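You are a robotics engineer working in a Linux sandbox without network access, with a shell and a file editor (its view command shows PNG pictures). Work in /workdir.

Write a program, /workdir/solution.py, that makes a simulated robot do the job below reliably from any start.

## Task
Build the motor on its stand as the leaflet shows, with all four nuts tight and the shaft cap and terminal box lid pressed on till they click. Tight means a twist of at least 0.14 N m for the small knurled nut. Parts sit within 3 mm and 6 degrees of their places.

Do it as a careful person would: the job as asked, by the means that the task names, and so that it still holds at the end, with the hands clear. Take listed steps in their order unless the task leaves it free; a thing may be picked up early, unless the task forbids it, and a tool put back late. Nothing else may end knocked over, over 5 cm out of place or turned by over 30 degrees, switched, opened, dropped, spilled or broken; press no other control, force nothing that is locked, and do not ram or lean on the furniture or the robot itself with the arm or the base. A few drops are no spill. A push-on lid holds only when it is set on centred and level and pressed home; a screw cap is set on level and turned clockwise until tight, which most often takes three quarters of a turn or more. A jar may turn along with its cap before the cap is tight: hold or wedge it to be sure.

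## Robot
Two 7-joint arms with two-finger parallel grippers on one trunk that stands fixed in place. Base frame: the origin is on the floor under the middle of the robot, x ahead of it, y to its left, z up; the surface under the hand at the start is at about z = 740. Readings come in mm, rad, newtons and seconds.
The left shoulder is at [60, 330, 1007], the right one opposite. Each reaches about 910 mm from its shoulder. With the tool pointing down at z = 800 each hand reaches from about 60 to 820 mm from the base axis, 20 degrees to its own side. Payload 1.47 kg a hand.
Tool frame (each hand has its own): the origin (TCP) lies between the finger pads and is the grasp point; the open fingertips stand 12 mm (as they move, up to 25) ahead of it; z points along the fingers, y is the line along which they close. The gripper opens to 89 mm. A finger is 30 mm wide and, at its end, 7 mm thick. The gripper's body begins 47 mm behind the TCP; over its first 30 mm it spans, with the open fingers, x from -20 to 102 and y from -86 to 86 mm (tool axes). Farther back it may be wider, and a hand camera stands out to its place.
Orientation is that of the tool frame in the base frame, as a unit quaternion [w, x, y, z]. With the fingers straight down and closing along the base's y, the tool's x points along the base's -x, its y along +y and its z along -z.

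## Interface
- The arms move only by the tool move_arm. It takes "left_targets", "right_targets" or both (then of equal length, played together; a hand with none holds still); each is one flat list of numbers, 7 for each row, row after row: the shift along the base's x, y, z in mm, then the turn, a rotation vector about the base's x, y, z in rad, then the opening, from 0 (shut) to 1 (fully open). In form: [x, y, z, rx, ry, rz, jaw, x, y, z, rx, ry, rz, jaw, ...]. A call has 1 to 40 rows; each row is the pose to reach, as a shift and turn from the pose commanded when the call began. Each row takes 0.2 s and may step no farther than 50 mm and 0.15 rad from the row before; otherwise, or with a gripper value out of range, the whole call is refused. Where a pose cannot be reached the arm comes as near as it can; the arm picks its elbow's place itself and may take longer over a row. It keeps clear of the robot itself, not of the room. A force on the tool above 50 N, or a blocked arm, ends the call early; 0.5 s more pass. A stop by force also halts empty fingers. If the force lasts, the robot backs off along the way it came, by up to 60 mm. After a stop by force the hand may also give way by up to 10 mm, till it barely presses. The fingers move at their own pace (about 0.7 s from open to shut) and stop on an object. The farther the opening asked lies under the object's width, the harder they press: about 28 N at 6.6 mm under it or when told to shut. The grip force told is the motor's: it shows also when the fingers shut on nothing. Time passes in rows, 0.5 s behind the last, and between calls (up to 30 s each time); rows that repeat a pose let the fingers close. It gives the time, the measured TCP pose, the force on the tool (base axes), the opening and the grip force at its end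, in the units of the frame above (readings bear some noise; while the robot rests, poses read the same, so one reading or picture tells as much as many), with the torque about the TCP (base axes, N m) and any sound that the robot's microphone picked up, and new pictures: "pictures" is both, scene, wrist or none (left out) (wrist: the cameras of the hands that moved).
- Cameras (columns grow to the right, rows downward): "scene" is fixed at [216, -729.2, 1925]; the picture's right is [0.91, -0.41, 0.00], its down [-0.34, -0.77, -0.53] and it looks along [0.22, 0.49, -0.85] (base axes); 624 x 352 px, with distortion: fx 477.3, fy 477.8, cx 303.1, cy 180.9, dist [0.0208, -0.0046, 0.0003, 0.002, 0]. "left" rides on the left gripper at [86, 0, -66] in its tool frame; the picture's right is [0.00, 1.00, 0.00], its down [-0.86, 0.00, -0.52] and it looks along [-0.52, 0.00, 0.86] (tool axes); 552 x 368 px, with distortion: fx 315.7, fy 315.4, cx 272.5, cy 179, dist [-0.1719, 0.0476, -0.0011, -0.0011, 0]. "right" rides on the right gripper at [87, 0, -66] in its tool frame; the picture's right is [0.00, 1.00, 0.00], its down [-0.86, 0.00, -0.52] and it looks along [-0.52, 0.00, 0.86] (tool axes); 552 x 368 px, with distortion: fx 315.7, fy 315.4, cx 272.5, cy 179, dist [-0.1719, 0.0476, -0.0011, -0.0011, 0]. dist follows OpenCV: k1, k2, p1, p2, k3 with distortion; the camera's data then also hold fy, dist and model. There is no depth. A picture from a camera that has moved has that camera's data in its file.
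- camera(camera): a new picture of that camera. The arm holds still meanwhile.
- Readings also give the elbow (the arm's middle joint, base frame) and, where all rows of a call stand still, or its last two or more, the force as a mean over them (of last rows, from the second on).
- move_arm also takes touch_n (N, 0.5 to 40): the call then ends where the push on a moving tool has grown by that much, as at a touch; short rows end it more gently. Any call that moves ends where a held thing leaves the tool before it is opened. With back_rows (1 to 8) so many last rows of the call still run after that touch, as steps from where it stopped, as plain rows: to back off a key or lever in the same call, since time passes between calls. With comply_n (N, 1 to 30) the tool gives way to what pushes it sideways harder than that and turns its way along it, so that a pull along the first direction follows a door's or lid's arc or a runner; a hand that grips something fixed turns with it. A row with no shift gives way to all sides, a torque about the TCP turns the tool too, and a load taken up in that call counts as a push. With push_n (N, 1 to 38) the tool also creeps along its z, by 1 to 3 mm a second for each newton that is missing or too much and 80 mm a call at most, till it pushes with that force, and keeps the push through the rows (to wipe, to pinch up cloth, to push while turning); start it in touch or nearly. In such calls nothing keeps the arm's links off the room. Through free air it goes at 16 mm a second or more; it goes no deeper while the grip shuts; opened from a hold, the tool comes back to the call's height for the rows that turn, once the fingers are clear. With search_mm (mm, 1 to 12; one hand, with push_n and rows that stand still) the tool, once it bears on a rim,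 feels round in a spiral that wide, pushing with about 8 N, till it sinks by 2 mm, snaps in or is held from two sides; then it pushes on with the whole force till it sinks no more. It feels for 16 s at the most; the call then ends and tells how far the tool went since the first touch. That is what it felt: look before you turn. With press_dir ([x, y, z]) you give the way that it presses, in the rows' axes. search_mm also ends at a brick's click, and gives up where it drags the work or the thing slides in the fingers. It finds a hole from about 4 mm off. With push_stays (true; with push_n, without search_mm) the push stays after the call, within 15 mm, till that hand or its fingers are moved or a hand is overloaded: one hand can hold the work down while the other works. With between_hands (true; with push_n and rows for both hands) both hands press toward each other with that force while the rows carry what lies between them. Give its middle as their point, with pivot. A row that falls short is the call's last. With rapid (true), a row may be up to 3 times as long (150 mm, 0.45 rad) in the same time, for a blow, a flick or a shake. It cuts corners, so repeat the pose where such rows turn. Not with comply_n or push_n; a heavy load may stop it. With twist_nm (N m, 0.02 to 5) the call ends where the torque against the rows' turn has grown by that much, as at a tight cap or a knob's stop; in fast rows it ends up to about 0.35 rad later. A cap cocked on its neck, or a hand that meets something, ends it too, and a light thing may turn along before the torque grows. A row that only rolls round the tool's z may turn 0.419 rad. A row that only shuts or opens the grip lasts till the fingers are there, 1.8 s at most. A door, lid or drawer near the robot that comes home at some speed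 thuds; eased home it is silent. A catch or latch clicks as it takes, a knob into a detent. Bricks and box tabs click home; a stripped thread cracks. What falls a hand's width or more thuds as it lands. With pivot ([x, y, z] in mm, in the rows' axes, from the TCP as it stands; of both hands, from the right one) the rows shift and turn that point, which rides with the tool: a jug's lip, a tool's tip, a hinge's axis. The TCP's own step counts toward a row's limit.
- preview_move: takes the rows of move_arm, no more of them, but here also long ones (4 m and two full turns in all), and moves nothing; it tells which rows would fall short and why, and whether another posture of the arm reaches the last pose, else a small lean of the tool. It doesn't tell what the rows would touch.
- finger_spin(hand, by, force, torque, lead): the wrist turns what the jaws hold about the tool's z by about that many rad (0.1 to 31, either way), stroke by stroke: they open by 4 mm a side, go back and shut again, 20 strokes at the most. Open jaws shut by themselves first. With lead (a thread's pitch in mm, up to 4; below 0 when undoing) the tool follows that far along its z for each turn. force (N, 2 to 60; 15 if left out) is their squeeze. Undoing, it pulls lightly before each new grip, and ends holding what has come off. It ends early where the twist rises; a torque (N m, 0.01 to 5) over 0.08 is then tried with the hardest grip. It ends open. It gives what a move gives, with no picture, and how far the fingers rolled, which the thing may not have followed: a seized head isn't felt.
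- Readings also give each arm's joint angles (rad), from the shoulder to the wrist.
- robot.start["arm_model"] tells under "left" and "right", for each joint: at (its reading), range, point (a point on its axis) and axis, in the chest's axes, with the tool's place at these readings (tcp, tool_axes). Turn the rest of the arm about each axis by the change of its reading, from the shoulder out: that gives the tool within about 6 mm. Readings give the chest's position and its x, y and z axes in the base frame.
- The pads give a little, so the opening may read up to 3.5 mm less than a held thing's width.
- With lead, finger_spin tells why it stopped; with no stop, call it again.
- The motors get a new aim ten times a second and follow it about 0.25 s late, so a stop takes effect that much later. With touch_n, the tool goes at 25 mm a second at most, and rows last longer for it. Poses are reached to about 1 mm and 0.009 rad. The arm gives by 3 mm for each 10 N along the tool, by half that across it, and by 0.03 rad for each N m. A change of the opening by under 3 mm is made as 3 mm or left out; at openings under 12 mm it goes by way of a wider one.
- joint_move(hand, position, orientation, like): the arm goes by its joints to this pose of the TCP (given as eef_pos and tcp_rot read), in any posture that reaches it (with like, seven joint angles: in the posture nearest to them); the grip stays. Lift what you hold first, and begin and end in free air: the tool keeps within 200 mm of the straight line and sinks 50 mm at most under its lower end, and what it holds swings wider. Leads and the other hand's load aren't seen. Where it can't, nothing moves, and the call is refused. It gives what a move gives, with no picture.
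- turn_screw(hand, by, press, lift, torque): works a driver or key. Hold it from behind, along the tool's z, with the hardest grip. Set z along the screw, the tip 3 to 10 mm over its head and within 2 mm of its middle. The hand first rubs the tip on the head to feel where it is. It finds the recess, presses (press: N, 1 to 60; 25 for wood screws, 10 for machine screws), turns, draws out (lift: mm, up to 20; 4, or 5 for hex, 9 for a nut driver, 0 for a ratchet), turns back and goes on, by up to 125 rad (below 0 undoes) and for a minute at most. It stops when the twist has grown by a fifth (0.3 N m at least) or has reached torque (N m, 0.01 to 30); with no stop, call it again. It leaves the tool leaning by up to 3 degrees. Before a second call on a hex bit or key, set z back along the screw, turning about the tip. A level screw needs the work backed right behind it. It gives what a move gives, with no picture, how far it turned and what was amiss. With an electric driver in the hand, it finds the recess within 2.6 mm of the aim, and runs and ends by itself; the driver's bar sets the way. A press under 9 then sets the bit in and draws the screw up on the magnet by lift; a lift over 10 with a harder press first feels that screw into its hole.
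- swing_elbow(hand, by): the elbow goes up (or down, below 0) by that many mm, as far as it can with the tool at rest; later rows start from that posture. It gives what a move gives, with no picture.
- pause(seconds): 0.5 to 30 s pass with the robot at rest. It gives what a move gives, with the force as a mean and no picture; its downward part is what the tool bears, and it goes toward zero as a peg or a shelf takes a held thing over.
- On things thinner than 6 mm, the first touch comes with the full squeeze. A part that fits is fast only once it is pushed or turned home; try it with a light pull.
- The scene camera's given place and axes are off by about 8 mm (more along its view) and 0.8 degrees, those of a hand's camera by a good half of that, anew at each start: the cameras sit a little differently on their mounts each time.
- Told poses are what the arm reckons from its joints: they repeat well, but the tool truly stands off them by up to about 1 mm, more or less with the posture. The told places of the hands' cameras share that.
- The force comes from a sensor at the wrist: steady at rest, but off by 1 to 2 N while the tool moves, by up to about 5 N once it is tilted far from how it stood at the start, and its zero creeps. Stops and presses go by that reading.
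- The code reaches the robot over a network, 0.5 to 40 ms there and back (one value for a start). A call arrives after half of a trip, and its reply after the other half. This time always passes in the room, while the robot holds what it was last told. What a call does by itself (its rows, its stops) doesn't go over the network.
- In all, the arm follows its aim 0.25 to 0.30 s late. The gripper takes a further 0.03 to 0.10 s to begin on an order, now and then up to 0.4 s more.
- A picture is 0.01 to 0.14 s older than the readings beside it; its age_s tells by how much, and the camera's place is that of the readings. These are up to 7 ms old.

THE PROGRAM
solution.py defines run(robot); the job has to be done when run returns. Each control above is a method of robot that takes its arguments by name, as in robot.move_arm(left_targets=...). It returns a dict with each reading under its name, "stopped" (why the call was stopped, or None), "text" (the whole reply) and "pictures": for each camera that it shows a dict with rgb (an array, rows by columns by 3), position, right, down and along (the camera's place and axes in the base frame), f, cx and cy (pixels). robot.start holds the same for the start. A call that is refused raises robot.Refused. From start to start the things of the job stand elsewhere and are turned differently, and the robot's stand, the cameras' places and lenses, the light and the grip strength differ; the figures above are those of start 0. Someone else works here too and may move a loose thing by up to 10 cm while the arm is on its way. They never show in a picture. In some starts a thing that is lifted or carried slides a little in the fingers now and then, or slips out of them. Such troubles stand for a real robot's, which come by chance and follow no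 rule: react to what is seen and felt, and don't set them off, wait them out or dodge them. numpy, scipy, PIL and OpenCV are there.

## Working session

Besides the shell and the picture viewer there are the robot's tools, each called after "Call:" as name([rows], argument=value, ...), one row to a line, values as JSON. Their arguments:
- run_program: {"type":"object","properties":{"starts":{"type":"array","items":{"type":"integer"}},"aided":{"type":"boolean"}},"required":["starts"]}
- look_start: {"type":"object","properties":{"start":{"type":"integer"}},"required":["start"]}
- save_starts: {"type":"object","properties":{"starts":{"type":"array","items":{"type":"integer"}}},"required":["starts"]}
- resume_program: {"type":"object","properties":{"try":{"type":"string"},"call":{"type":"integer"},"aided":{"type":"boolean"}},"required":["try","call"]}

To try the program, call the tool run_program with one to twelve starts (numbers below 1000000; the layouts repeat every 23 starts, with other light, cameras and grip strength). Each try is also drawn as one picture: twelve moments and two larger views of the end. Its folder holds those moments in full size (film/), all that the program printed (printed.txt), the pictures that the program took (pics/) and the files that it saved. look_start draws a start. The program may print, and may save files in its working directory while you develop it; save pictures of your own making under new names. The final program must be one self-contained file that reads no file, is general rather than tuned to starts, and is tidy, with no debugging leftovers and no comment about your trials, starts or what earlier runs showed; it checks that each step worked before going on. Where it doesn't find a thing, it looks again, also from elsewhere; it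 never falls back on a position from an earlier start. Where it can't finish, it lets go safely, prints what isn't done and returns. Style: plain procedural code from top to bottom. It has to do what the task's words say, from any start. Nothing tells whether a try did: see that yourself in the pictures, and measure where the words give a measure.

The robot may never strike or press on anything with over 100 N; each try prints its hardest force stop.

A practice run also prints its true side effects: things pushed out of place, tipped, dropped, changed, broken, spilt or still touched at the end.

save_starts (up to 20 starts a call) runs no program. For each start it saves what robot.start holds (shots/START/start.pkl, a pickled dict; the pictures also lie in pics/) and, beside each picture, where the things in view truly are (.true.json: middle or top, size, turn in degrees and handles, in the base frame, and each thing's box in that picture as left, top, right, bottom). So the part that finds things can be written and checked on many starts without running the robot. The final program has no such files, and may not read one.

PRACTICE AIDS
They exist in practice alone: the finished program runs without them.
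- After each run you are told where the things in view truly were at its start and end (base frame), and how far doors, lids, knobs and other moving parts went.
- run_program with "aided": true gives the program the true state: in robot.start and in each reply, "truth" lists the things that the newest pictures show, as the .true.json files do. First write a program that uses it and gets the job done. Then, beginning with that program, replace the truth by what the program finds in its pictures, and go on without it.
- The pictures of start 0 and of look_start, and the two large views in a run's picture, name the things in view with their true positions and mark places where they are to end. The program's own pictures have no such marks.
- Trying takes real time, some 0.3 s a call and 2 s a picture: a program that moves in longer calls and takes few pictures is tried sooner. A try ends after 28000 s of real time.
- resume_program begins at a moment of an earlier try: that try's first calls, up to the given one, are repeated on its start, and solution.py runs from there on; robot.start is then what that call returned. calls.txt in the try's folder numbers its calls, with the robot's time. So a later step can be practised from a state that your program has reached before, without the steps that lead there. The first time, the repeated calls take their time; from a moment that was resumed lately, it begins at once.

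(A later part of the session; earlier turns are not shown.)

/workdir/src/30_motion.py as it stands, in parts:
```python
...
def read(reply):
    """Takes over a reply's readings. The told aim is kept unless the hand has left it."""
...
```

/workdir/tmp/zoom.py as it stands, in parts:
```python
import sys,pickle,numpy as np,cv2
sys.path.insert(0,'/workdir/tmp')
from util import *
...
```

Call:
run_program(starts=[23,24,25,26,27,28,29,30,31,32,33,34], aided=true)

```text
start 23: the program ran to its end; ended at 55 s after 39 calls; force stops 0; side effects: none; picture: runs/014_start23/film.png
truly, at the start (base frame, mm): motor flange stand middle [532.0, -7.0, 798.0], turned -86.0 degrees; preload washer middle [364.0, 53.0, 759.0], turned -65.0 degrees; ball bearing middle [665.0, -63.0, 744.0], turned -139.0 degrees; fan motor stator middle [585.0, 172.0, 762.0], turned 61.0 degrees; cage rotor middle [628.0, 298.0, 822.0], turned -103.0 degrees; brass spacer middle [621.0, 440.0, 744.0], turned 35.0 degrees; ball bearing middle [424.0, 223.0, 744.0], turned 170.0 degrees; rear end shield middle [387.0, -159.0, 757.0], turned -176.0 degrees; shaft seal middle [366.0, -253.0, 744.0], turned 4.0 degrees; cooling fan middle [555.0, -246.0, 752.0], turned 121.0 degrees; run capacitor middle [414.0, -61.0, 771.0], turned -111.0 degrees; small knurled nut middle [528.0, -384.0, 750.0], turned -127.0 degrees; small knurled nut middle [702.0, -213.0, 750.0], turned -128.0 degrees; small knurled nut middle [411.0, -386.0, 750.0], turned -30.0 degrees; small knurled nut middle [350.0, -398.0, 750.0], turned 97.0 degrees; shaft cap middle [459.0, -155.0, 747.0], turned -1.0 degrees
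truly, at the end (base frame, mm): motor flange stand middle [532.0, -7.0, 798.0], turned -86.0 degrees; preload washer middle [364.0, 53.0, 759.0], turned -65.0 degrees; ball bearing middle [665.0, -63.0, 744.0], turned -139.0 degrees; fan motor stator middle [585.0, 172.0, 762.0], turned 61.0 degrees; cage rotor middle [628.0, 298.0, 822.0], turned -103.0 degrees; brass spacer middle [621.0, 440.0, 744.0], turned 35.0 degrees; ball bearing middle [424.0, 223.0, 744.0], turned 170.0 degrees; rear end shield middle [387.0, -159.0, 757.0], turned -176.0 degrees; shaft seal middle [366.0, -253.0, 744.0], turned 4.0 degrees; cooling fan middle [555.0, -246.0, 752.0], turned 121.0 degrees; run capacitor middle [414.0, -61.0, 771.0], turned -111.0 degrees; small knurled nut middle [528.0, -384.0, 750.0], turned -127.0 degrees; small knurled nut middle [702.0, -213.0, 750.0], turned -128.0 degrees; small knurled nut middle [411.0, -386.0, 750.0], turned -30.0 degrees; small knurled nut middle [350.0, -398.0, 750.0], turned 97.0 degrees; shaft cap middle [459.0, -155.0, 747.0], turned -1.0 degrees
wall 1798391287 80

start 24: the program ran to its end; ended at 56 s after 39 calls; force stops 0; side effects: none; picture: runs/014_start24/film.png
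truly, at the start (base frame, mm): motor flange stand middle [604.0, 60.0, 798.0], turned -177.0 degrees; preload washer middle [409.0, 127.0, 759.0], turned -83.0 degrees; ball bearing middle [526.0, 325.0, 744.0], turned -94.0 degrees; fan motor stator middle [492.0, 508.0, 762.0], turned 97.0 degrees; cage rotor middle [612.0, 339.0, 822.0], turned -119.0 degrees; brass spacer middle [699.0, 164.0, 744.0], turned -18.0 degrees; ball bearing middle [783.0, 339.0, 744.0], turned -120.0 degrees; rear end shield middle [603.0, -142.0, 757.0], turned 82.0 degrees; shaft seal middle [389.0, 8.0, 744.0], turned 22.0 degrees; cooling fan middle [758.0, -171.0, 752.0], turned 79.0 degrees; run capacitor middle [665.0, 235.0, 771.0], turned -79.0 degrees; small knurled nut middle [509.0, -301.0, 750.0], turned 40.0 degrees; small knurled nut middle [387.0, -239.0, 750.0], turned -65.0 degrees; small knurled nut middle [724.0, -316.0, 750.0], turned -35.0 degrees; small knurled nut middle [444.0, -174.0, 750.0], turned -122.0 degrees; shaft cap middle [386.0, -106.0, 747.0], turned 165.0 degrees
truly, at the end (base frame, mm): motor flange stand middle [604.0, 60.0, 798.0], turned -177.0 degrees; preload washer middle [409.0, 127.0, 759.0], turned -83.0 degrees; ball bearing middle [526.0, 325.0, 744.0], turned -94.0 degrees; fan motor stator middle [492.0, 508.0, 762.0], turned 97.0 degrees; cage rotor middle [612.0, 339.0, 822.0], turned -119.0 degrees; brass spacer middle [699.0, 164.0, 744.0], turned -18.0 degrees; ball bearing middle [783.0, 339.0, 744.0], turned -120.0 degrees; rear end shield middle [603.0, -142.0, 757.0], turned 82.0 degrees; shaft seal middle [389.0, 8.0, 744.0], turned 22.0 degrees; cooling fan middle [758.0, -171.0, 752.0], turned 79.0 degrees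; run capacitor middle [665.0, 235.0, 771.0], turned -79.0 degrees; small knurled nut middle [509.0, -301.0, 750.0], turned 40.0 degrees; small knurled nut middle [387.0, -239.0, 750.0], turned -65.0 degrees; small knurled nut middle [724.0, -316.0, 750.0], turned -35.0 degrees; small knurled nut middle [444.0, -174.0, 750.0], turned -122.0 degrees; shaft cap middle [386.0, -106.0, 747.0], turned 165.0 degrees
wall 1798391322 78

start 25: the program ran to its end; ended at 55 s after 39 calls; force stops 0; side effects: none; picture: runs/014_start25/film.png
truly, at the start (base frame, mm): motor flange stand middle [577.0, 16.0, 798.0], turned -91.0 degrees; preload washer middle [458.0, 184.0, 759.0], turned -81.0 degrees; ball bearing middle [725.0, 372.0, 744.0], turned -11.0 degrees; fan motor stator middle [425.0, 37.0, 762.0], turned -64.0 degrees; cage rotor middle [606.0, 185.0, 822.0], turned -90.0 degrees; brass spacer middle [583.0, 330.0, 744.0], turned -159.0 degrees; ball bearing middle [711.0, 260.0, 744.0], turned -49.0 degrees; rear end shield middle [641.0, -170.0, 757.0], turned -175.0 degrees; shaft seal middle [379.0, -396.0, 744.0], turned 61.0 degrees; cooling fan middle [522.0, -366.0, 752.0], turned 5.0 degrees; run capacitor middle [716.0, 65.0, 771.0], turned -172.0 degrees; small knurled nut middle [515.0, -283.0, 750.0], turned 40.0 degrees; small knurled nut middle [690.0, -381.0, 750.0], turned 169.0 degrees; small knurled nut middle [630.0, -299.0, 750.0], turned 89.0 degrees; small knurled nut middle [493.0, -122.0, 750.0], turned 39.0 degrees; shaft cap middle [408.0, -192.0, 747.0], turned 81.0 degrees
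truly, at the end (base frame, mm): motor flange stand middle [577.0, 16.0, 798.0], turned -91.0 degrees; preload washer middle [458.0, 184.0, 759.0], turned -81.0 degrees; ball bearing middle [725.0, 372.0, 744.0], turned -11.0 degrees; cage rotor middle [606.0, 185.0, 822.0], turned -90.0 degrees; brass spacer middle [583.0, 330.0, 744.0], turned -159.0 degrees; ball bearing middle [711.0, 260.0, 744.0], turned -49.0 degrees; rear end shield middle [641.0, -170.0, 757.0], turned -175.0 degrees; shaft seal middle [379.0, -396.0, 744.0], turned 61.0 degrees; cooling fan middle [522.0, -366.0, 752.0], turned 5.0 degrees; run capacitor middle [716.0, 65.0, 771.0], turned -172.0 degrees; small knurled nut middle [515.0, -283.0, 750.0], turned 40.0 degrees; small knurled nut middle [690.0, -381.0, 750.0], turned 169.0 degrees; small knurled nut middle [630.0, -299.0, 750.0], turned 89.0 degrees; shaft cap middle [408.0, -192.0, 747.0], turned 81.0 degrees; terminal box lid middle [741.0, -56.0, 748.0], turned -140.0 degrees; short stepped mandrel middle [560.0, 570.0, 793.0], turned -90.0 degrees
wall 1798391255 85

start 26: the program ran to its end; ended at 50 s after 39 calls; force stops 0; side effects: none; picture: runs/014_start26/film.png
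truly, at the start (base frame, mm): motor flange stand middle [716.0, 106.0, 798.0], turned 5.0 degrees; preload washer middle [469.0, 285.0, 759.0], turned -84.0 degrees; ball bearing middle [501.0, 141.0, 744.0], turned -100.0 degrees; fan motor stator middle [609.0, 268.0, 762.0], turned -149.0 degrees; cage rotor middle [785.0, 438.0, 822.0], turned -77.0 degrees; brass spacer middle [528.0, 407.0, 744.0], turned 170.0 degrees; ball bearing middle [620.0, 492.0, 744.0], turned -146.0 degrees; rear end shield middle [530.0, 28.0, 757.0], turned -14.0 degrees; shaft seal middle [425.0, -36.0, 744.0], turned -24.0 degrees; cooling fan middle [700.0, -137.0, 752.0], turned 42.0 degrees; run capacitor middle [693.0, 442.0, 771.0], turned -42.0 degrees; small knurled nut middle [564.0, 133.0, 750.0], turned -46.0 degrees; small knurled nut middle [513.0, -187.0, 750.0], turned -87.0 degrees; small knurled nut middle [452.0, 133.0, 750.0], turned -129.0 degrees; small knurled nut middle [585.0, -163.0, 750.0], turned -43.0 degrees; shaft cap middle [500.0, -74.0, 747.0], turned 164.0 degrees
truly, at the end (base frame, mm): motor flange stand middle [716.0, 106.0, 798.0], turned 5.0 degrees; fan motor stator middle [609.0, 268.0, 762.0], turned -149.0 degrees; cage rotor middle [785.0, 438.0, 822.0], turned -77.0 degrees; brass spacer middle [528.0, 407.0, 744.0], turned 170.0 degrees; ball bearing middle [620.0, 492.0, 744.0], turned -146.0 degrees; cooling fan middle [700.0, -137.0, 752.0], turned 42.0 degrees; run capacitor middle [693.0, 442.0, 771.0], turned -42.0 degrees; small knurled nut middle [513.0, -187.0, 750.0], turned -87.0 degrees; small knurled nut middle [585.0, -163.0, 750.0], turned -43.0 degrees; red pole coil middle [625.0, -574.0, 752.0], turned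 0.0 degrees; green pole coil middle [625.0, -662.0, 752.0], turned 170.0 degrees
wall 1798391325 70

start 27: the program ran to its end; ended at 54 s after 39 calls; force stops 0; side effects: none; picture: runs/014_start27/film.png
truly, at the start (base frame, mm): motor flange stand middle [580.0, 18.0, 798.0], turned -96.0 degrees; preload washer middle [461.0, 245.0, 759.0], turned -88.0 degrees; ball bearing middle [522.0, 347.0, 744.0], turned 135.0 degrees; fan motor stator middle [522.0, 457.0, 762.0], turned -158.0 degrees; cage rotor middle [566.0, 214.0, 822.0], turned -124.0 degrees; brass spacer middle [436.0, 156.0, 744.0], turned 39.0 degrees; ball bearing middle [418.0, -33.0, 744.0], turned -169.0 degrees; rear end shield middle [515.0, -289.0, 757.0], turned -59.0 degrees; shaft seal middle [690.0, -57.0, 744.0], turned -64.0 degrees; cooling fan middle [635.0, -200.0, 752.0], turned 171.0 degrees; run capacitor middle [660.0, 190.0, 771.0], turned -118.0 degrees; small knurled nut middle [374.0, 175.0, 750.0], turned 12.0 degrees; small knurled nut middle [388.0, -270.0, 750.0], turned -116.0 degrees; small knurled nut middle [588.0, -383.0, 750.0], turned 4.0 degrees; small knurled nut middle [426.0, -90.0, 750.0], turned -20.0 degrees; shaft cap middle [650.0, -339.0, 747.0], turned -4.0 degrees
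truly, at the end (base frame, mm): motor flange stand middle [580.0, 18.0, 798.0], turned -96.0 degrees; preload washer middle [461.0, 245.0, 759.0], turned -88.0 degrees; ball bearing middle [522.0, 347.0, 744.0], turned 135.0 degrees; fan motor stator middle [522.0, 457.0, 762.0], turned -158.0 degrees; cage rotor middle [566.0, 214.0, 822.0], turned -124.0 degrees; brass spacer middle [436.0, 156.0, 744.0], turned 39.0 degrees; rear end shield middle [515.0, -289.0, 757.0], turned -59.0 degrees; cooling fan middle [635.0, -200.0, 752.0], turned 171.0 degrees; run capacitor middle [660.0, 190.0, 771.0], turned -118.0 degrees; small knurled nut middle [374.0, 175.0, 750.0], turned 12.0 degrees; small knurled nut middle [388.0, -270.0, 750.0], turned -116.0 degrees; small knurled nut middle [588.0, -383.0, 750.0], turned 4.0 degrees; shaft cap middle [650.0, -339.0, 747.0], turned -4.0 degrees; terminal box lid middle [506.0, -155.0, 748.0], turned -110.0 degrees; washer rest middle [461.0, 245.0, 749.0], turned -88.0 degrees; short stepped mandrel middle [560.0, 620.0, 793.0], turned -90.0 degrees
wall 1798391290 78

start 28: the program ran to its end; ended at 55 s after 39 calls; force stops 0; side effects: none; picture: runs/014_start28/film.png
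truly, at the start (base frame, mm): motor flange stand middle [514.0, 19.0, 798.0], turned 160.0 degrees; preload washer middle [437.0, 203.0, 759.0], turned -95.0 degrees; ball bearing middle [609.0, 201.0, 744.0], turned -114.0 degrees; fan motor stator middle [520.0, 476.0, 762.0], turned 32.0 degrees; cage rotor middle [706.0, 377.0, 822.0], turned -105.0 degrees; brass spacer middle [511.0, 365.0, 744.0], turned -28.0 degrees; ball bearing middle [686.0, 108.0, 744.0], turned -83.0 degrees; rear end shield middle [524.0, -198.0, 757.0], turned -162.0 degrees; shaft seal middle [575.0, -107.0, 744.0], turned -6.0 degrees; cooling fan middle [498.0, -336.0, 752.0], turned 150.0 degrees; run capacitor middle [633.0, -164.0, 771.0], turned 20.0 degrees; small knurled nut middle [636.0, -216.0, 750.0], turned 80.0 degrees; small knurled nut middle [682.0, -252.0, 750.0], turned 98.0 degrees; small knurled nut middle [406.0, -171.0, 750.0], turned 168.0 degrees; small knurled nut middle [384.0, -128.0, 750.0], turned 152.0 degrees; shaft cap middle [735.0, -273.0, 747.0], turned -73.0 degrees
truly, at the end (base frame, mm): motor flange stand middle [514.0, 19.0, 798.0], turned 160.0 degrees; preload washer middle [437.0, 203.0, 759.0], turned -95.0 degrees; ball bearing middle [609.0, 201.0, 744.0], turned -114.0 degrees; fan motor stator middle [520.0, 476.0, 762.0], turned 32.0 degrees; cage rotor middle [706.0, 377.0, 822.0], turned -105.0 degrees; brass spacer middle [511.0, 365.0, 744.0], turned -28.0 degrees; ball bearing middle [686.0, 108.0, 744.0], turned -83.0 degrees; rear end shield middle [524.0, -198.0, 757.0], turned -162.0 degrees; shaft seal middle [575.0, -107.0, 744.0], turned -6.0 degrees; cooling fan middle [498.0, -336.0, 752.0], turned 150.0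 degrees; run capacitor middle [633.0, -164.0, 771.0], turned 20.0 degrees; small knurled nut middle [636.0, -216.0, 750.0], turned 80.0 degrees; small knurled nut middle [682.0, -252.0, 750.0], turned 98.0 degrees; small knurled nut middle [406.0, -171.0, 750.0], turned 168.0 degrees; small knurled nut middle [384.0, -128.0, 750.0], turned 152.0 degrees; shaft cap middle [735.0, -273.0, 747.0], turned -73.0 degrees
wall 1798391287 79

start 29: the program ran to its end; ended at 54 s after 39 calls; force stops 0; side effects: none; picture: runs/014_start29/film.png
truly, at the start (base frame, mm): motor flange stand middle [491.0, 55.0, 798.0], turned 89.0 degrees; preload washer middle [418.0, 206.0, 759.0], turned -96.0 degrees; ball bearing middle [518.0, 224.0, 744.0], turned -90.0 degrees; fan motor stator middle [484.0, 476.0, 762.0], turned -78.0 degrees; cage rotor middle [608.0, 371.0, 822.0], turned -95.0 degrees; brass spacer middle [379.0, 284.0, 744.0], turned 46.0 degrees; ball bearing middle [584.0, 242.0, 744.0], turned 160.0 degrees; rear end shield middle [573.0, -118.0, 757.0], turned -83.0 degrees; shaft seal middle [432.0, -201.0, 744.0], turned -84.0 degrees; cooling fan middle [693.0, -272.0, 752.0], turned -8.0 degrees; run capacitor middle [734.0, -119.0, 771.0], turned 44.0 degrees; small knurled nut middle [614.0, 108.0, 750.0], turned -65.0 degrees; small knurled nut middle [488.0, -139.0, 750.0], turned -91.0 degrees; small knurled nut middle [514.0, -305.0, 750.0], turned 147.0 degrees; small knurled nut middle [582.0, -234.0, 750.0], turned 70.0 degrees; shaft cap middle [461.0, -282.0, 747.0], turned 84.0 degrees
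truly, at the end (base frame, mm): motor flange stand middle [491.0, 55.0, 798.0], turned 89.0 degrees; preload washer middle [418.0, 206.0, 759.0], turned -96.0 degrees; ball bearing middle [518.0, 224.0, 744.0], turned -90.0 degrees; fan motor stator middle [484.0, 476.0, 762.0], turned -78.0 degrees; cage rotor middle [608.0, 371.0, 822.0], turned -95.0 degrees; brass spacer middle [379.0, 284.0, 744.0], turned 46.0 degrees; ball bearing middle [584.0, 242.0, 744.0], turned 160.0 degrees; rear end shield middle [573.0, -118.0, 757.0], turned -83.0 degrees; shaft seal middle [432.0, -201.0, 744.0], turned -84.0 degrees; cooling fan middle [693.0, -272.0, 752.0], turned -8.0 degrees; run capacitor middle [734.0, -119.0, 771.0], turned 44.0 degrees; small knurled nut middle [614.0, 108.0, 750.0], turned -65.0 degrees; small knurled nut middle [488.0, -139.0, 750.0], turned -91.0 degrees; small knurled nut middle [514.0, -305.0, 750.0], turned 147.0 degrees; small knurled nut middle [582.0, -234.0, 750.0], turned 70.0 degrees; shaft cap middle [461.0, -282.0, 747.0], turned 84.0 degrees
wall 1798391254 82

start 30: the program ran to its end; ended at 58 s after 39 calls; force stops 0; side effects: none; picture: runs/014_start30/film.png
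truly, at the start (base frame, mm): motor flange stand middle [630.0, -12.0, 798.0], turned -90.0 degrees; preload washer middle [494.0, 131.0, 759.0], turned -93.0 degrees; ball bearing middle [525.0, 31.0, 744.0], turned 105.0 degrees; fan motor stator middle [600.0, 159.0, 762.0], turned -80.0 degrees; cage rotor middle [688.0, 272.0, 822.0], turned -87.0 degrees; brass spacer middle [810.0, 169.0, 744.0], turned -101.0 degrees; ball bearing middle [461.0, 66.0, 744.0], turned -108.0 degrees; rear end shield middle [564.0, -188.0, 757.0], turned 19.0 degrees; shaft seal middle [725.0, -156.0, 744.0], turned 1.0 degrees; cooling fan middle [807.0, -341.0, 752.0], turned -77.0 degrees; run capacitor middle [710.0, 145.0, 771.0], turned 125.0 degrees; small knurled nut middle [698.0, -194.0, 750.0], turned 88.0 degrees; small knurled nut middle [647.0, -296.0, 750.0], turned -140.0 degrees; small knurled nut middle [494.0, -96.0, 750.0], turned 40.0 degrees; small knurled nut middle [527.0, -289.0, 750.0], turned 128.0 degrees; shaft cap middle [496.0, -364.0, 747.0], turned 158.0 degrees
truly, at the end (base frame, mm): motor flange stand middle [630.0, -12.0, 798.0], turned -90.0 degrees; preload washer middle [494.0, 131.0, 759.0], turned -93.0 degrees; fan motor stator middle [600.0, 159.0, 762.0], turned -80.0 degrees; cage rotor middle [688.0, 272.0, 822.0], turned -87.0 degrees; brass spacer middle [810.0, 169.0, 744.0], turned -101.0 degrees; rear end shield middle [564.0, -188.0, 757.0], turned 19.0 degrees; shaft seal middle [725.0, -156.0, 744.0], turned 1.0 degrees; cooling fan middle [807.0, -341.0, 752.0], turned -77.0 degrees; run capacitor middle [710.0, 145.0, 771.0], turned 125.0 degrees; small knurled nut middle [698.0, -194.0, 750.0], turned 88.0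 degrees; small knurled nut middle [647.0, -296.0, 750.0], turned -140.0 degrees; small knurled nut middle [527.0, -289.0, 750.0], turned 128.0 degrees; shaft cap middle [496.0, -364.0, 747.0], turned 158.0 degrees; terminal box lid middle [799.0, 109.0, 748.0], turned -97.0 degrees; short stepped mandrel middle [610.0, 570.0, 793.0], turned -90.0 degrees; washer rest middle [494.0, 131.0, 749.0], turned -93.0 degrees
wall 1798391325 75

start 31: the program ran to its end; ended at 58 s after 39 calls; force stops 0; side effects: none; picture: runs/014_start31/film.png
truly, at the start (base frame, mm): motor flange stand middle [582.0, 52.0, 798.0], turned -8.0 degrees; preload washer middle [495.0, 259.0, 759.0], turned -126.0 degrees; ball bearing middle [623.0, 365.0, 744.0], turned -174.0 degrees; fan motor stator middle [724.0, 198.0, 762.0], turned -105.0 degrees; cage rotor middle [746.0, 350.0, 822.0], turned -53.0 degrees; brass spacer middle [736.0, 115.0, 744.0], turned 123.0 degrees; ball bearing middle [533.0, 364.0, 744.0], turned 93.0 degrees; rear end shield middle [766.0, -19.0, 757.0], turned -10.0 degrees; shaft seal middle [508.0, -157.0, 744.0], turned 163.0 degrees; cooling fan middle [684.0, -327.0, 752.0], turned 24.0 degrees; run capacitor middle [599.0, 185.0, 771.0], turned 133.0 degrees; small knurled nut middle [594.0, -164.0, 750.0], turned -52.0 degrees; small knurled nut middle [454.0, -186.0, 750.0], turned -116.0 degrees; small knurled nut middle [707.0, -199.0, 750.0], turned -121.0 degrees; small knurled nut middle [503.0, -265.0, 750.0], turned 112.0 degrees; shaft cap middle [804.0, -259.0, 747.0], turned -167.0 degrees
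truly, at the end (base frame, mm): motor flange stand middle [582.0, 52.0, 798.0], turned -8.0 degrees; preload washer middle [495.0, 259.0, 759.0], turned -126.0 degrees; ball bearing middle [623.0, 365.0, 744.0], turned -174.0 degrees; fan motor stator middle [724.0, 198.0, 762.0], turned -105.0 degrees; cage rotor middle [746.0, 350.0, 822.0], turned -53.0 degrees; brass spacer middle [736.0, 115.0, 744.0], turned 123.0 degrees; ball bearing middle [533.0, 364.0, 744.0], turned 93.0 degrees; shaft seal middle [508.0, -157.0, 744.0], turned 163.0 degrees; cooling fan middle [684.0, -327.0, 752.0], turned 24.0 degrees; run capacitor middle [599.0, 185.0, 771.0], turned 133.0 degrees; small knurled nut middle [594.0, -164.0, 750.0], turned -52.0 degrees; small knurled nut middle [454.0, -186.0, 750.0], turned -116.0 degrees; small knurled nut middle [707.0, -199.0, 750.0], turned -121.0 degrees; small knurled nut middle [503.0, -265.0, 750.0], turned 112.0 degrees; shaft cap middle [804.0, -259.0, 747.0], turned -167.0 degrees; terminal box lid middle [624.0, -84.0, 748.0], turned -41.0 degrees
wall 1798391287 82

start 32: the program ran to its end; ended at 55 s after 39 calls; force stops 0; side effects: none; picture: runs/014_start32/film.png
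truly, at the start (base frame, mm): motor flange stand middle [428.0, 2.0, 798.0], turned -87.0 degrees; preload washer middle [285.0, 201.0, 759.0], turned -79.0 degrees; ball bearing middle [314.0, -34.0, 744.0], turned -57.0 degrees; fan motor stator middle [396.0, 190.0, 762.0], turned -97.0 degrees; cage rotor middle [519.0, 219.0, 822.0], turned -124.0 degrees; brass spacer middle [374.0, 307.0, 744.0], turned -107.0 degrees; ball bearing middle [242.0, 88.0, 744.0], turned 16.0 degrees; rear end shield middle [603.0, -326.0, 757.0], turned -117.0 degrees; shaft seal middle [227.0, -83.0, 744.0], turned -92.0 degrees; cooling fan middle [424.0, -367.0, 752.0], turned 178.0 degrees; run capacitor middle [558.0, -152.0, 771.0], turned 4.0 degrees; small knurled nut middle [312.0, -204.0, 750.0], turned 81.0 degrees; small knurled nut middle [555.0, 98.0, 750.0], turned 18.0 degrees; small knurled nut middle [349.0, -339.0, 750.0], turned 33.0 degrees; shaft cap middle [288.0, -91.0, 747.0], turned 138.0 degrees; terminal box lid middle [488.0, -215.0, 748.0], turned 161.0 degrees
truly, at the end (base frame, mm): motor flange stand middle [428.0, 2.0, 798.0], turned -87.0 degrees; preload washer middle [285.0, 201.0, 759.0], turned -79.0 degrees; fan motor stator middle [396.0, 190.0, 762.0], turned -97.0 degrees; cage rotor middle [519.0, 219.0, 822.0], turned -124.0 degrees; brass spacer middle [374.0, 307.0, 744.0], turned -107.0 degrees; rear end shield middle [603.0, -326.0, 757.0], turned -117.0 degrees; cooling fan middle [424.0, -367.0, 752.0], turned 178.0 degrees; run capacitor middle [558.0, -152.0, 771.0], turned 4.0 degrees; small knurled nut middle [555.0, 98.0, 750.0], turned 18.0 degrees; small knurled nut middle [349.0, -339.0, 750.0], turned 33.0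 degrees; small knurled nut middle [270.0, -385.0, 750.0], turned 61.0 degrees; terminal box lid middle [488.0, -215.0, 748.0], turned 161.0 degrees; short stepped mandrel middle [410.0, 570.0, 793.0], turned -90.0 degrees; rotor holder middle [519.0, 219.0, 765.0], turned -124.0 degrees; washer rest middle [285.0, 201.0, 749.0], turned -79.0 degrees; red pole coil middle [425.0, -724.0, 752.0], turned 0.0 degrees
wall 1798391326 76

start 33: the program ran to its end; ended at 56 s after 39 calls; force stops 0; side effects: none; picture: runs/014_start33/film.png
truly, at the start (base frame, mm): motor flange stand middle [479.0, -13.0, 798.0], turned -91.0 degrees; preload washer middle [311.0, 98.0, 759.0], turned -81.0 degrees; ball bearing middle [341.0, 280.0, 744.0], turned -140.0 degrees; fan motor stator middle [468.0, 342.0, 762.0], turned -82.0 degrees; cage rotor middle [521.0, 184.0, 822.0], turned -110.0 degrees; brass spacer middle [318.0, 186.0, 744.0], turned -53.0 degrees; ball bearing middle [378.0, 203.0, 744.0], turned -46.0 degrees; rear end shield middle [331.0, -19.0, 757.0], turned -28.0 degrees; shaft seal middle [414.0, -262.0, 744.0], turned 68.0 degrees; cooling fan middle [587.0, -203.0, 752.0], turned -108.0 degrees; run capacitor middle [661.0, 280.0, 771.0], turned -110.0 degrees; small knurled nut middle [619.0, 39.0, 750.0], turned 8.0 degrees; small knurled nut middle [442.0, -316.0, 750.0], turned -29.0 degrees; small knurled nut middle [547.0, -317.0, 750.0], turned 54.0 degrees; small knurled nut middle [372.0, -198.0, 750.0], turned -138.0 degrees; shaft cap middle [559.0, -420.0, 747.0], turned -39.0 degrees
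truly, at the end (base frame, mm): motor flange stand middle [479.0, -13.0, 798.0], turned -91.0 degrees; preload washer middle [311.0, 98.0, 759.0], turned -81.0 degrees; ball bearing middle [341.0, 280.0, 744.0], turned -140.0 degrees; fan motor stator middle [468.0, 342.0, 762.0], turned -82.0 degrees; cage rotor middle [521.0, 184.0, 822.0], turned -110.0 degrees; brass spacer middle [318.0, 186.0, 744.0], turned -53.0 degrees; ball bearing middle [378.0, 203.0, 744.0], turned -46.0 degrees; rear end shield middle [331.0, -19.0, 757.0], turned -28.0 degrees; shaft seal middle [414.0, -262.0, 744.0], turned 68.0 degrees; cooling fan middle [587.0, -203.0, 752.0], turned -108.0 degrees; run capacitor middle [661.0, 280.0, 771.0], turned -110.0 degrees; small knurled nut middle [619.0, 39.0, 750.0], turned 8.0 degrees; small knurled nut middle [442.0, -316.0, 750.0], turned -29.0 degrees; small knurled nut middle [547.0, -317.0, 750.0], turned 54.0 degrees; small knurled nut middle [372.0, -198.0, 750.0], turned -138.0 degrees; shaft cap middle [559.0, -420.0, 747.0], turned -39.0 degrees
wall 1798391252 86

start 34: the program ran to its end; ended at 54 s after 39 calls; force stops 0; side effects: none; picture: runs/014_start34/film.png
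truly, at the start (base frame, mm): motor flange stand middle [466.0, 128.0, 798.0], turned -100.0 degrees; preload washer middle [397.0, 312.0, 759.0], turned -72.0 degrees; ball bearing middle [379.0, 401.0, 744.0], turned -5.0 degrees; fan motor stator middle [501.0, 507.0, 762.0], turned 168.0 degrees; cage rotor middle [527.0, 338.0, 822.0], turned -107.0 degrees; brass spacer middle [407.0, 485.0, 744.0], turned 25.0 degrees; ball bearing middle [630.0, 289.0, 744.0], turned 132.0 degrees; rear end shield middle [637.0, 158.0, 757.0], turned 125.0 degrees; shaft seal middle [640.0, -13.0, 744.0], turned 14.0 degrees; cooling fan middle [702.0, -225.0, 752.0], turned 71.0 degrees; run capacitor middle [656.0, 461.0, 771.0], turned -65.0 degrees; small knurled nut middle [399.0, -124.0, 750.0], turned 160.0 degrees; small knurled nut middle [330.0, 50.0, 750.0], turned -93.0 degrees; small knurled nut middle [395.0, -221.0, 750.0], turned -165.0 degrees; small knurled nut middle [355.0, 91.0, 750.0], turned -171.0 degrees; shaft cap middle [497.0, -112.0, 747.0], turned -152.0 degrees
truly, at the end (base frame, mm): motor flange stand middle [466.0, 128.0, 798.0], turned -100.0 degrees; preload washer middle [397.0, 312.0, 759.0], turned -72.0 degrees; ball bearing middle [379.0, 401.0, 744.0], turned -5.0 degrees; fan motor stator middle [501.0, 507.0, 762.0], turned 168.0 degrees; cage rotor middle [527.0, 338.0, 822.0], turned -107.0 degrees; brass spacer middle [407.0, 485.0, 744.0], turned 25.0 degrees; ball bearing middle [630.0, 289.0, 744.0], turned 132.0 degrees; rear end shield middle [637.0, 158.0, 757.0], turned 125.0 degrees; shaft seal middle [640.0, -13.0, 744.0], turned 14.0 degrees; cooling fan middle [702.0, -225.0, 752.0], turned 71.0 degrees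; run capacitor middle [656.0, 461.0, 771.0], turned -65.0 degrees; small knurled nut middle [399.0, -124.0, 750.0], turned 160.0 degrees; small knurled nut middle [330.0, 50.0, 750.0], turned -93.0 degrees; small knurled nut middle [395.0, -221.0, 750.0], turned -165.0 degrees; small knurled nut middle [355.0, 91.0, 750.0], turned -171.0 degrees; shaft cap middle [497.0, -112.0, 747.0], turned -152.0 degrees
wall 1798391254 84
```

```bash
cd /workdir/runs; cat 014_start26/log.txt
```

```text
left [ 0.04 -0.45 -0.24  2.19 -0.1   1.39 -2.42] 50.054513648301665 1.4
right [ 0.04 -0.45 -0.24  2.19 -0.11  1.39 -2.42] -50.054513648301665 3.5
right first [ 481.  -39. 1079.] 0 -10 574 [ 1.  1. -1.] [ 0.46  0.27  0.12  1.37  0.07  1.66 -2.56] 6.0
right stand [705.  84. 937.] -116 -25 621 [-0.  0.  1.] [ 0.57  0.87 -0.12  0.98  0.41  0.96 -0.78] 10.0
right stand [705.  84. 937.] -116 -25 621 [-0.  0. -1.] [ 0.57  0.87 -0.12  0.98  0.41  0.95 -0.78] 11.0
right stand [695.  92. 937.] -146 -25 602 [ 0. -1.  1.] [ 0.82  0.81 -0.38  1.15  0.37  0.8  -0.18] 12.6
right stand [691. 104. 937.] -176 -25 621 [ 0. -0. -0.] [ 0.96  0.95 -0.59  0.97  0.28  0.95  0.49] 14.2
right survey [ 685.  -80. 1038.] -130 -15 599 [ 0. -0.  1.] [ 0.5   0.54 -0.25  1.18  0.29  1.22 -0.64] 17.5
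right survey [ 693. -111. 1005.] -5 5 621 [-5. 16. 17.] [ 0.33  1.03 -0.07  0.31  0.16  1.8  -1.56] 19.9
right survey [ 648. -256. 1033.] -15 -10 624 [-1. -0. -0.] [ 0.03  0.62  0.13  0.97 -0.01  1.72 -2.74] 22.3
left first [ 481.   39. 1079.] 0 -10 574 [-1.  0.  0.] [ 0.46  0.26  0.12  1.37  0.06  1.66 -2.55] 27.2
left stand [679.  99. 934.] 11 0 610 [ 1.  1. -1.] [ 0.33  0.73  0.04  1.09 -0.03  1.32 -2.58] 29.3
left stand [716. 106. 939.] 91 -15 621 [-0.  1.  1.] [ 0.28  0.81 -0.05  0.97  0.3   1.31 -1.39] 32.3
left stand [728. 102. 939.] 161 -10 610 [-1. -0. -0.] [ 0.55  0.78 -0.38  1.09  0.3   1.15 -0.13] 35.1
left stand [716. 106. 939.] 231 -15 621 [ 1.  0. -0.] [ 0.76  0.91 -0.7   0.98  0.3   1.29  1.13] 37.9
left survey [ 695.  303. 1038.] 150 -15 565 [-1.  0.  0.] [ 0.37  0.41 -0.49  1.42  0.36  1.16 -0.7 ] 42.2
left survey [ 712.  263. 1005.] 30 5 611 [-0. -0. -0.] [ 0.24  0.62 -0.19  1.1   0.06  1.36 -2.54] 46.4
left survey [ 646.  420. 1026.] 43 -5 600 [-0.  1. -2.] [-0.02  0.51 -0.23  1.19  0.16  1.53 -2.62] 48.0
```

```bash
cd /workdir; cat > tmp/ds.py <<'E'
import pickle,glob,json,sys,numpy as np,cv2,time
sys.path.insert(0,'/workdir/tmp')
def lib(files):
    g={};exec(''.join(open(f).read() for f in files),g);return g
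NAMES={'motor flange stand':'stand','preload washer':'washer','ball bearing':'bearing','fan motor stator':'stator','cage rotor':'rotor','brass spacer':'spacer','rear end shield':'shield','shaft seal':'seal','cooling fan':'fan','run capacitor':'capacitor','small knurled nut':'nut','terminal box lid':'lid','shaft cap':'cap','washer rest':'washer rest','rotor holder':'rotor holder','short stepped mandrel':'mandrel','leaflet':'leaflet'}
def load(g,run):
    L=pickle.load(open(run+'/log.pkl','rb'));H=g['hands'];V=[];T={}
    for n in('left','right'): H[n]=dict(offset=np.zeros(3),told=np.zeros(3),gap=88.8,mount=(np.zeros(3),np.eye(3)))
    for e in L:
        for t in e['truth'] or []: T[(t['name'],tuple(t['centre']))]=t
        if e['name']=='scene': continue
        H[e['name']]['gap']=e['gap'];v=g['make_view'](e['pic'],e['name']);v['tag']=e['tag'];V.append(v)
    return V,[dict(t,kind=NAMES.get(t['name'],t['name'])) for t in T.values()]
RUNS=sorted(glob.glob('/workdir/runs/014_start*'))
E
python3 - <<'E'
import sys;sys.path.insert(0,'/workdir/tmp')
from ds import *
g=lib(sorted(glob.glob('/workdir/src/[0-4]*.py')))
ims=[]
for r in RUNS:
    V,T=load(g,r);v=[v for v in V if v['tag']=='first'][len(ims)%2];im=v['rgb'][::-1,::-1,::-1].copy();cv2.putText(im,r[-7:],(3,14),0,.5,(0,255,255));ims.append(im)
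    S=[t for t in T if t['kind']=='stand'][0]
    print(r[-2:],len(T),[(t['kind'],np.int_(np.subtract(t['centre'],S['centre'])[:2]).tolist(),t['size'],t['yaw']) for t in T if t['kind'] in('leaflet','mandrel') or 'spool' in t['kind']])
cv2.imwrite('/workdir/tmp/a.png',np.vstack([np.hstack(ims[i:i+3]) for i in range(0,12,3)]))
E
```

```text
23 17 []
24 18 []
25 17 []
26 19 []
27 18 []
28 17 []
29 18 []
30 19 [('mandrel', [-20, 582], [92.0, 92.0, 107.0], -90.0)]
31 16 []
32 20 [('mandrel', [-18, 568], [92.0, 92.0, 107.0], -90.0)]
33 16 []
34 16 []
```

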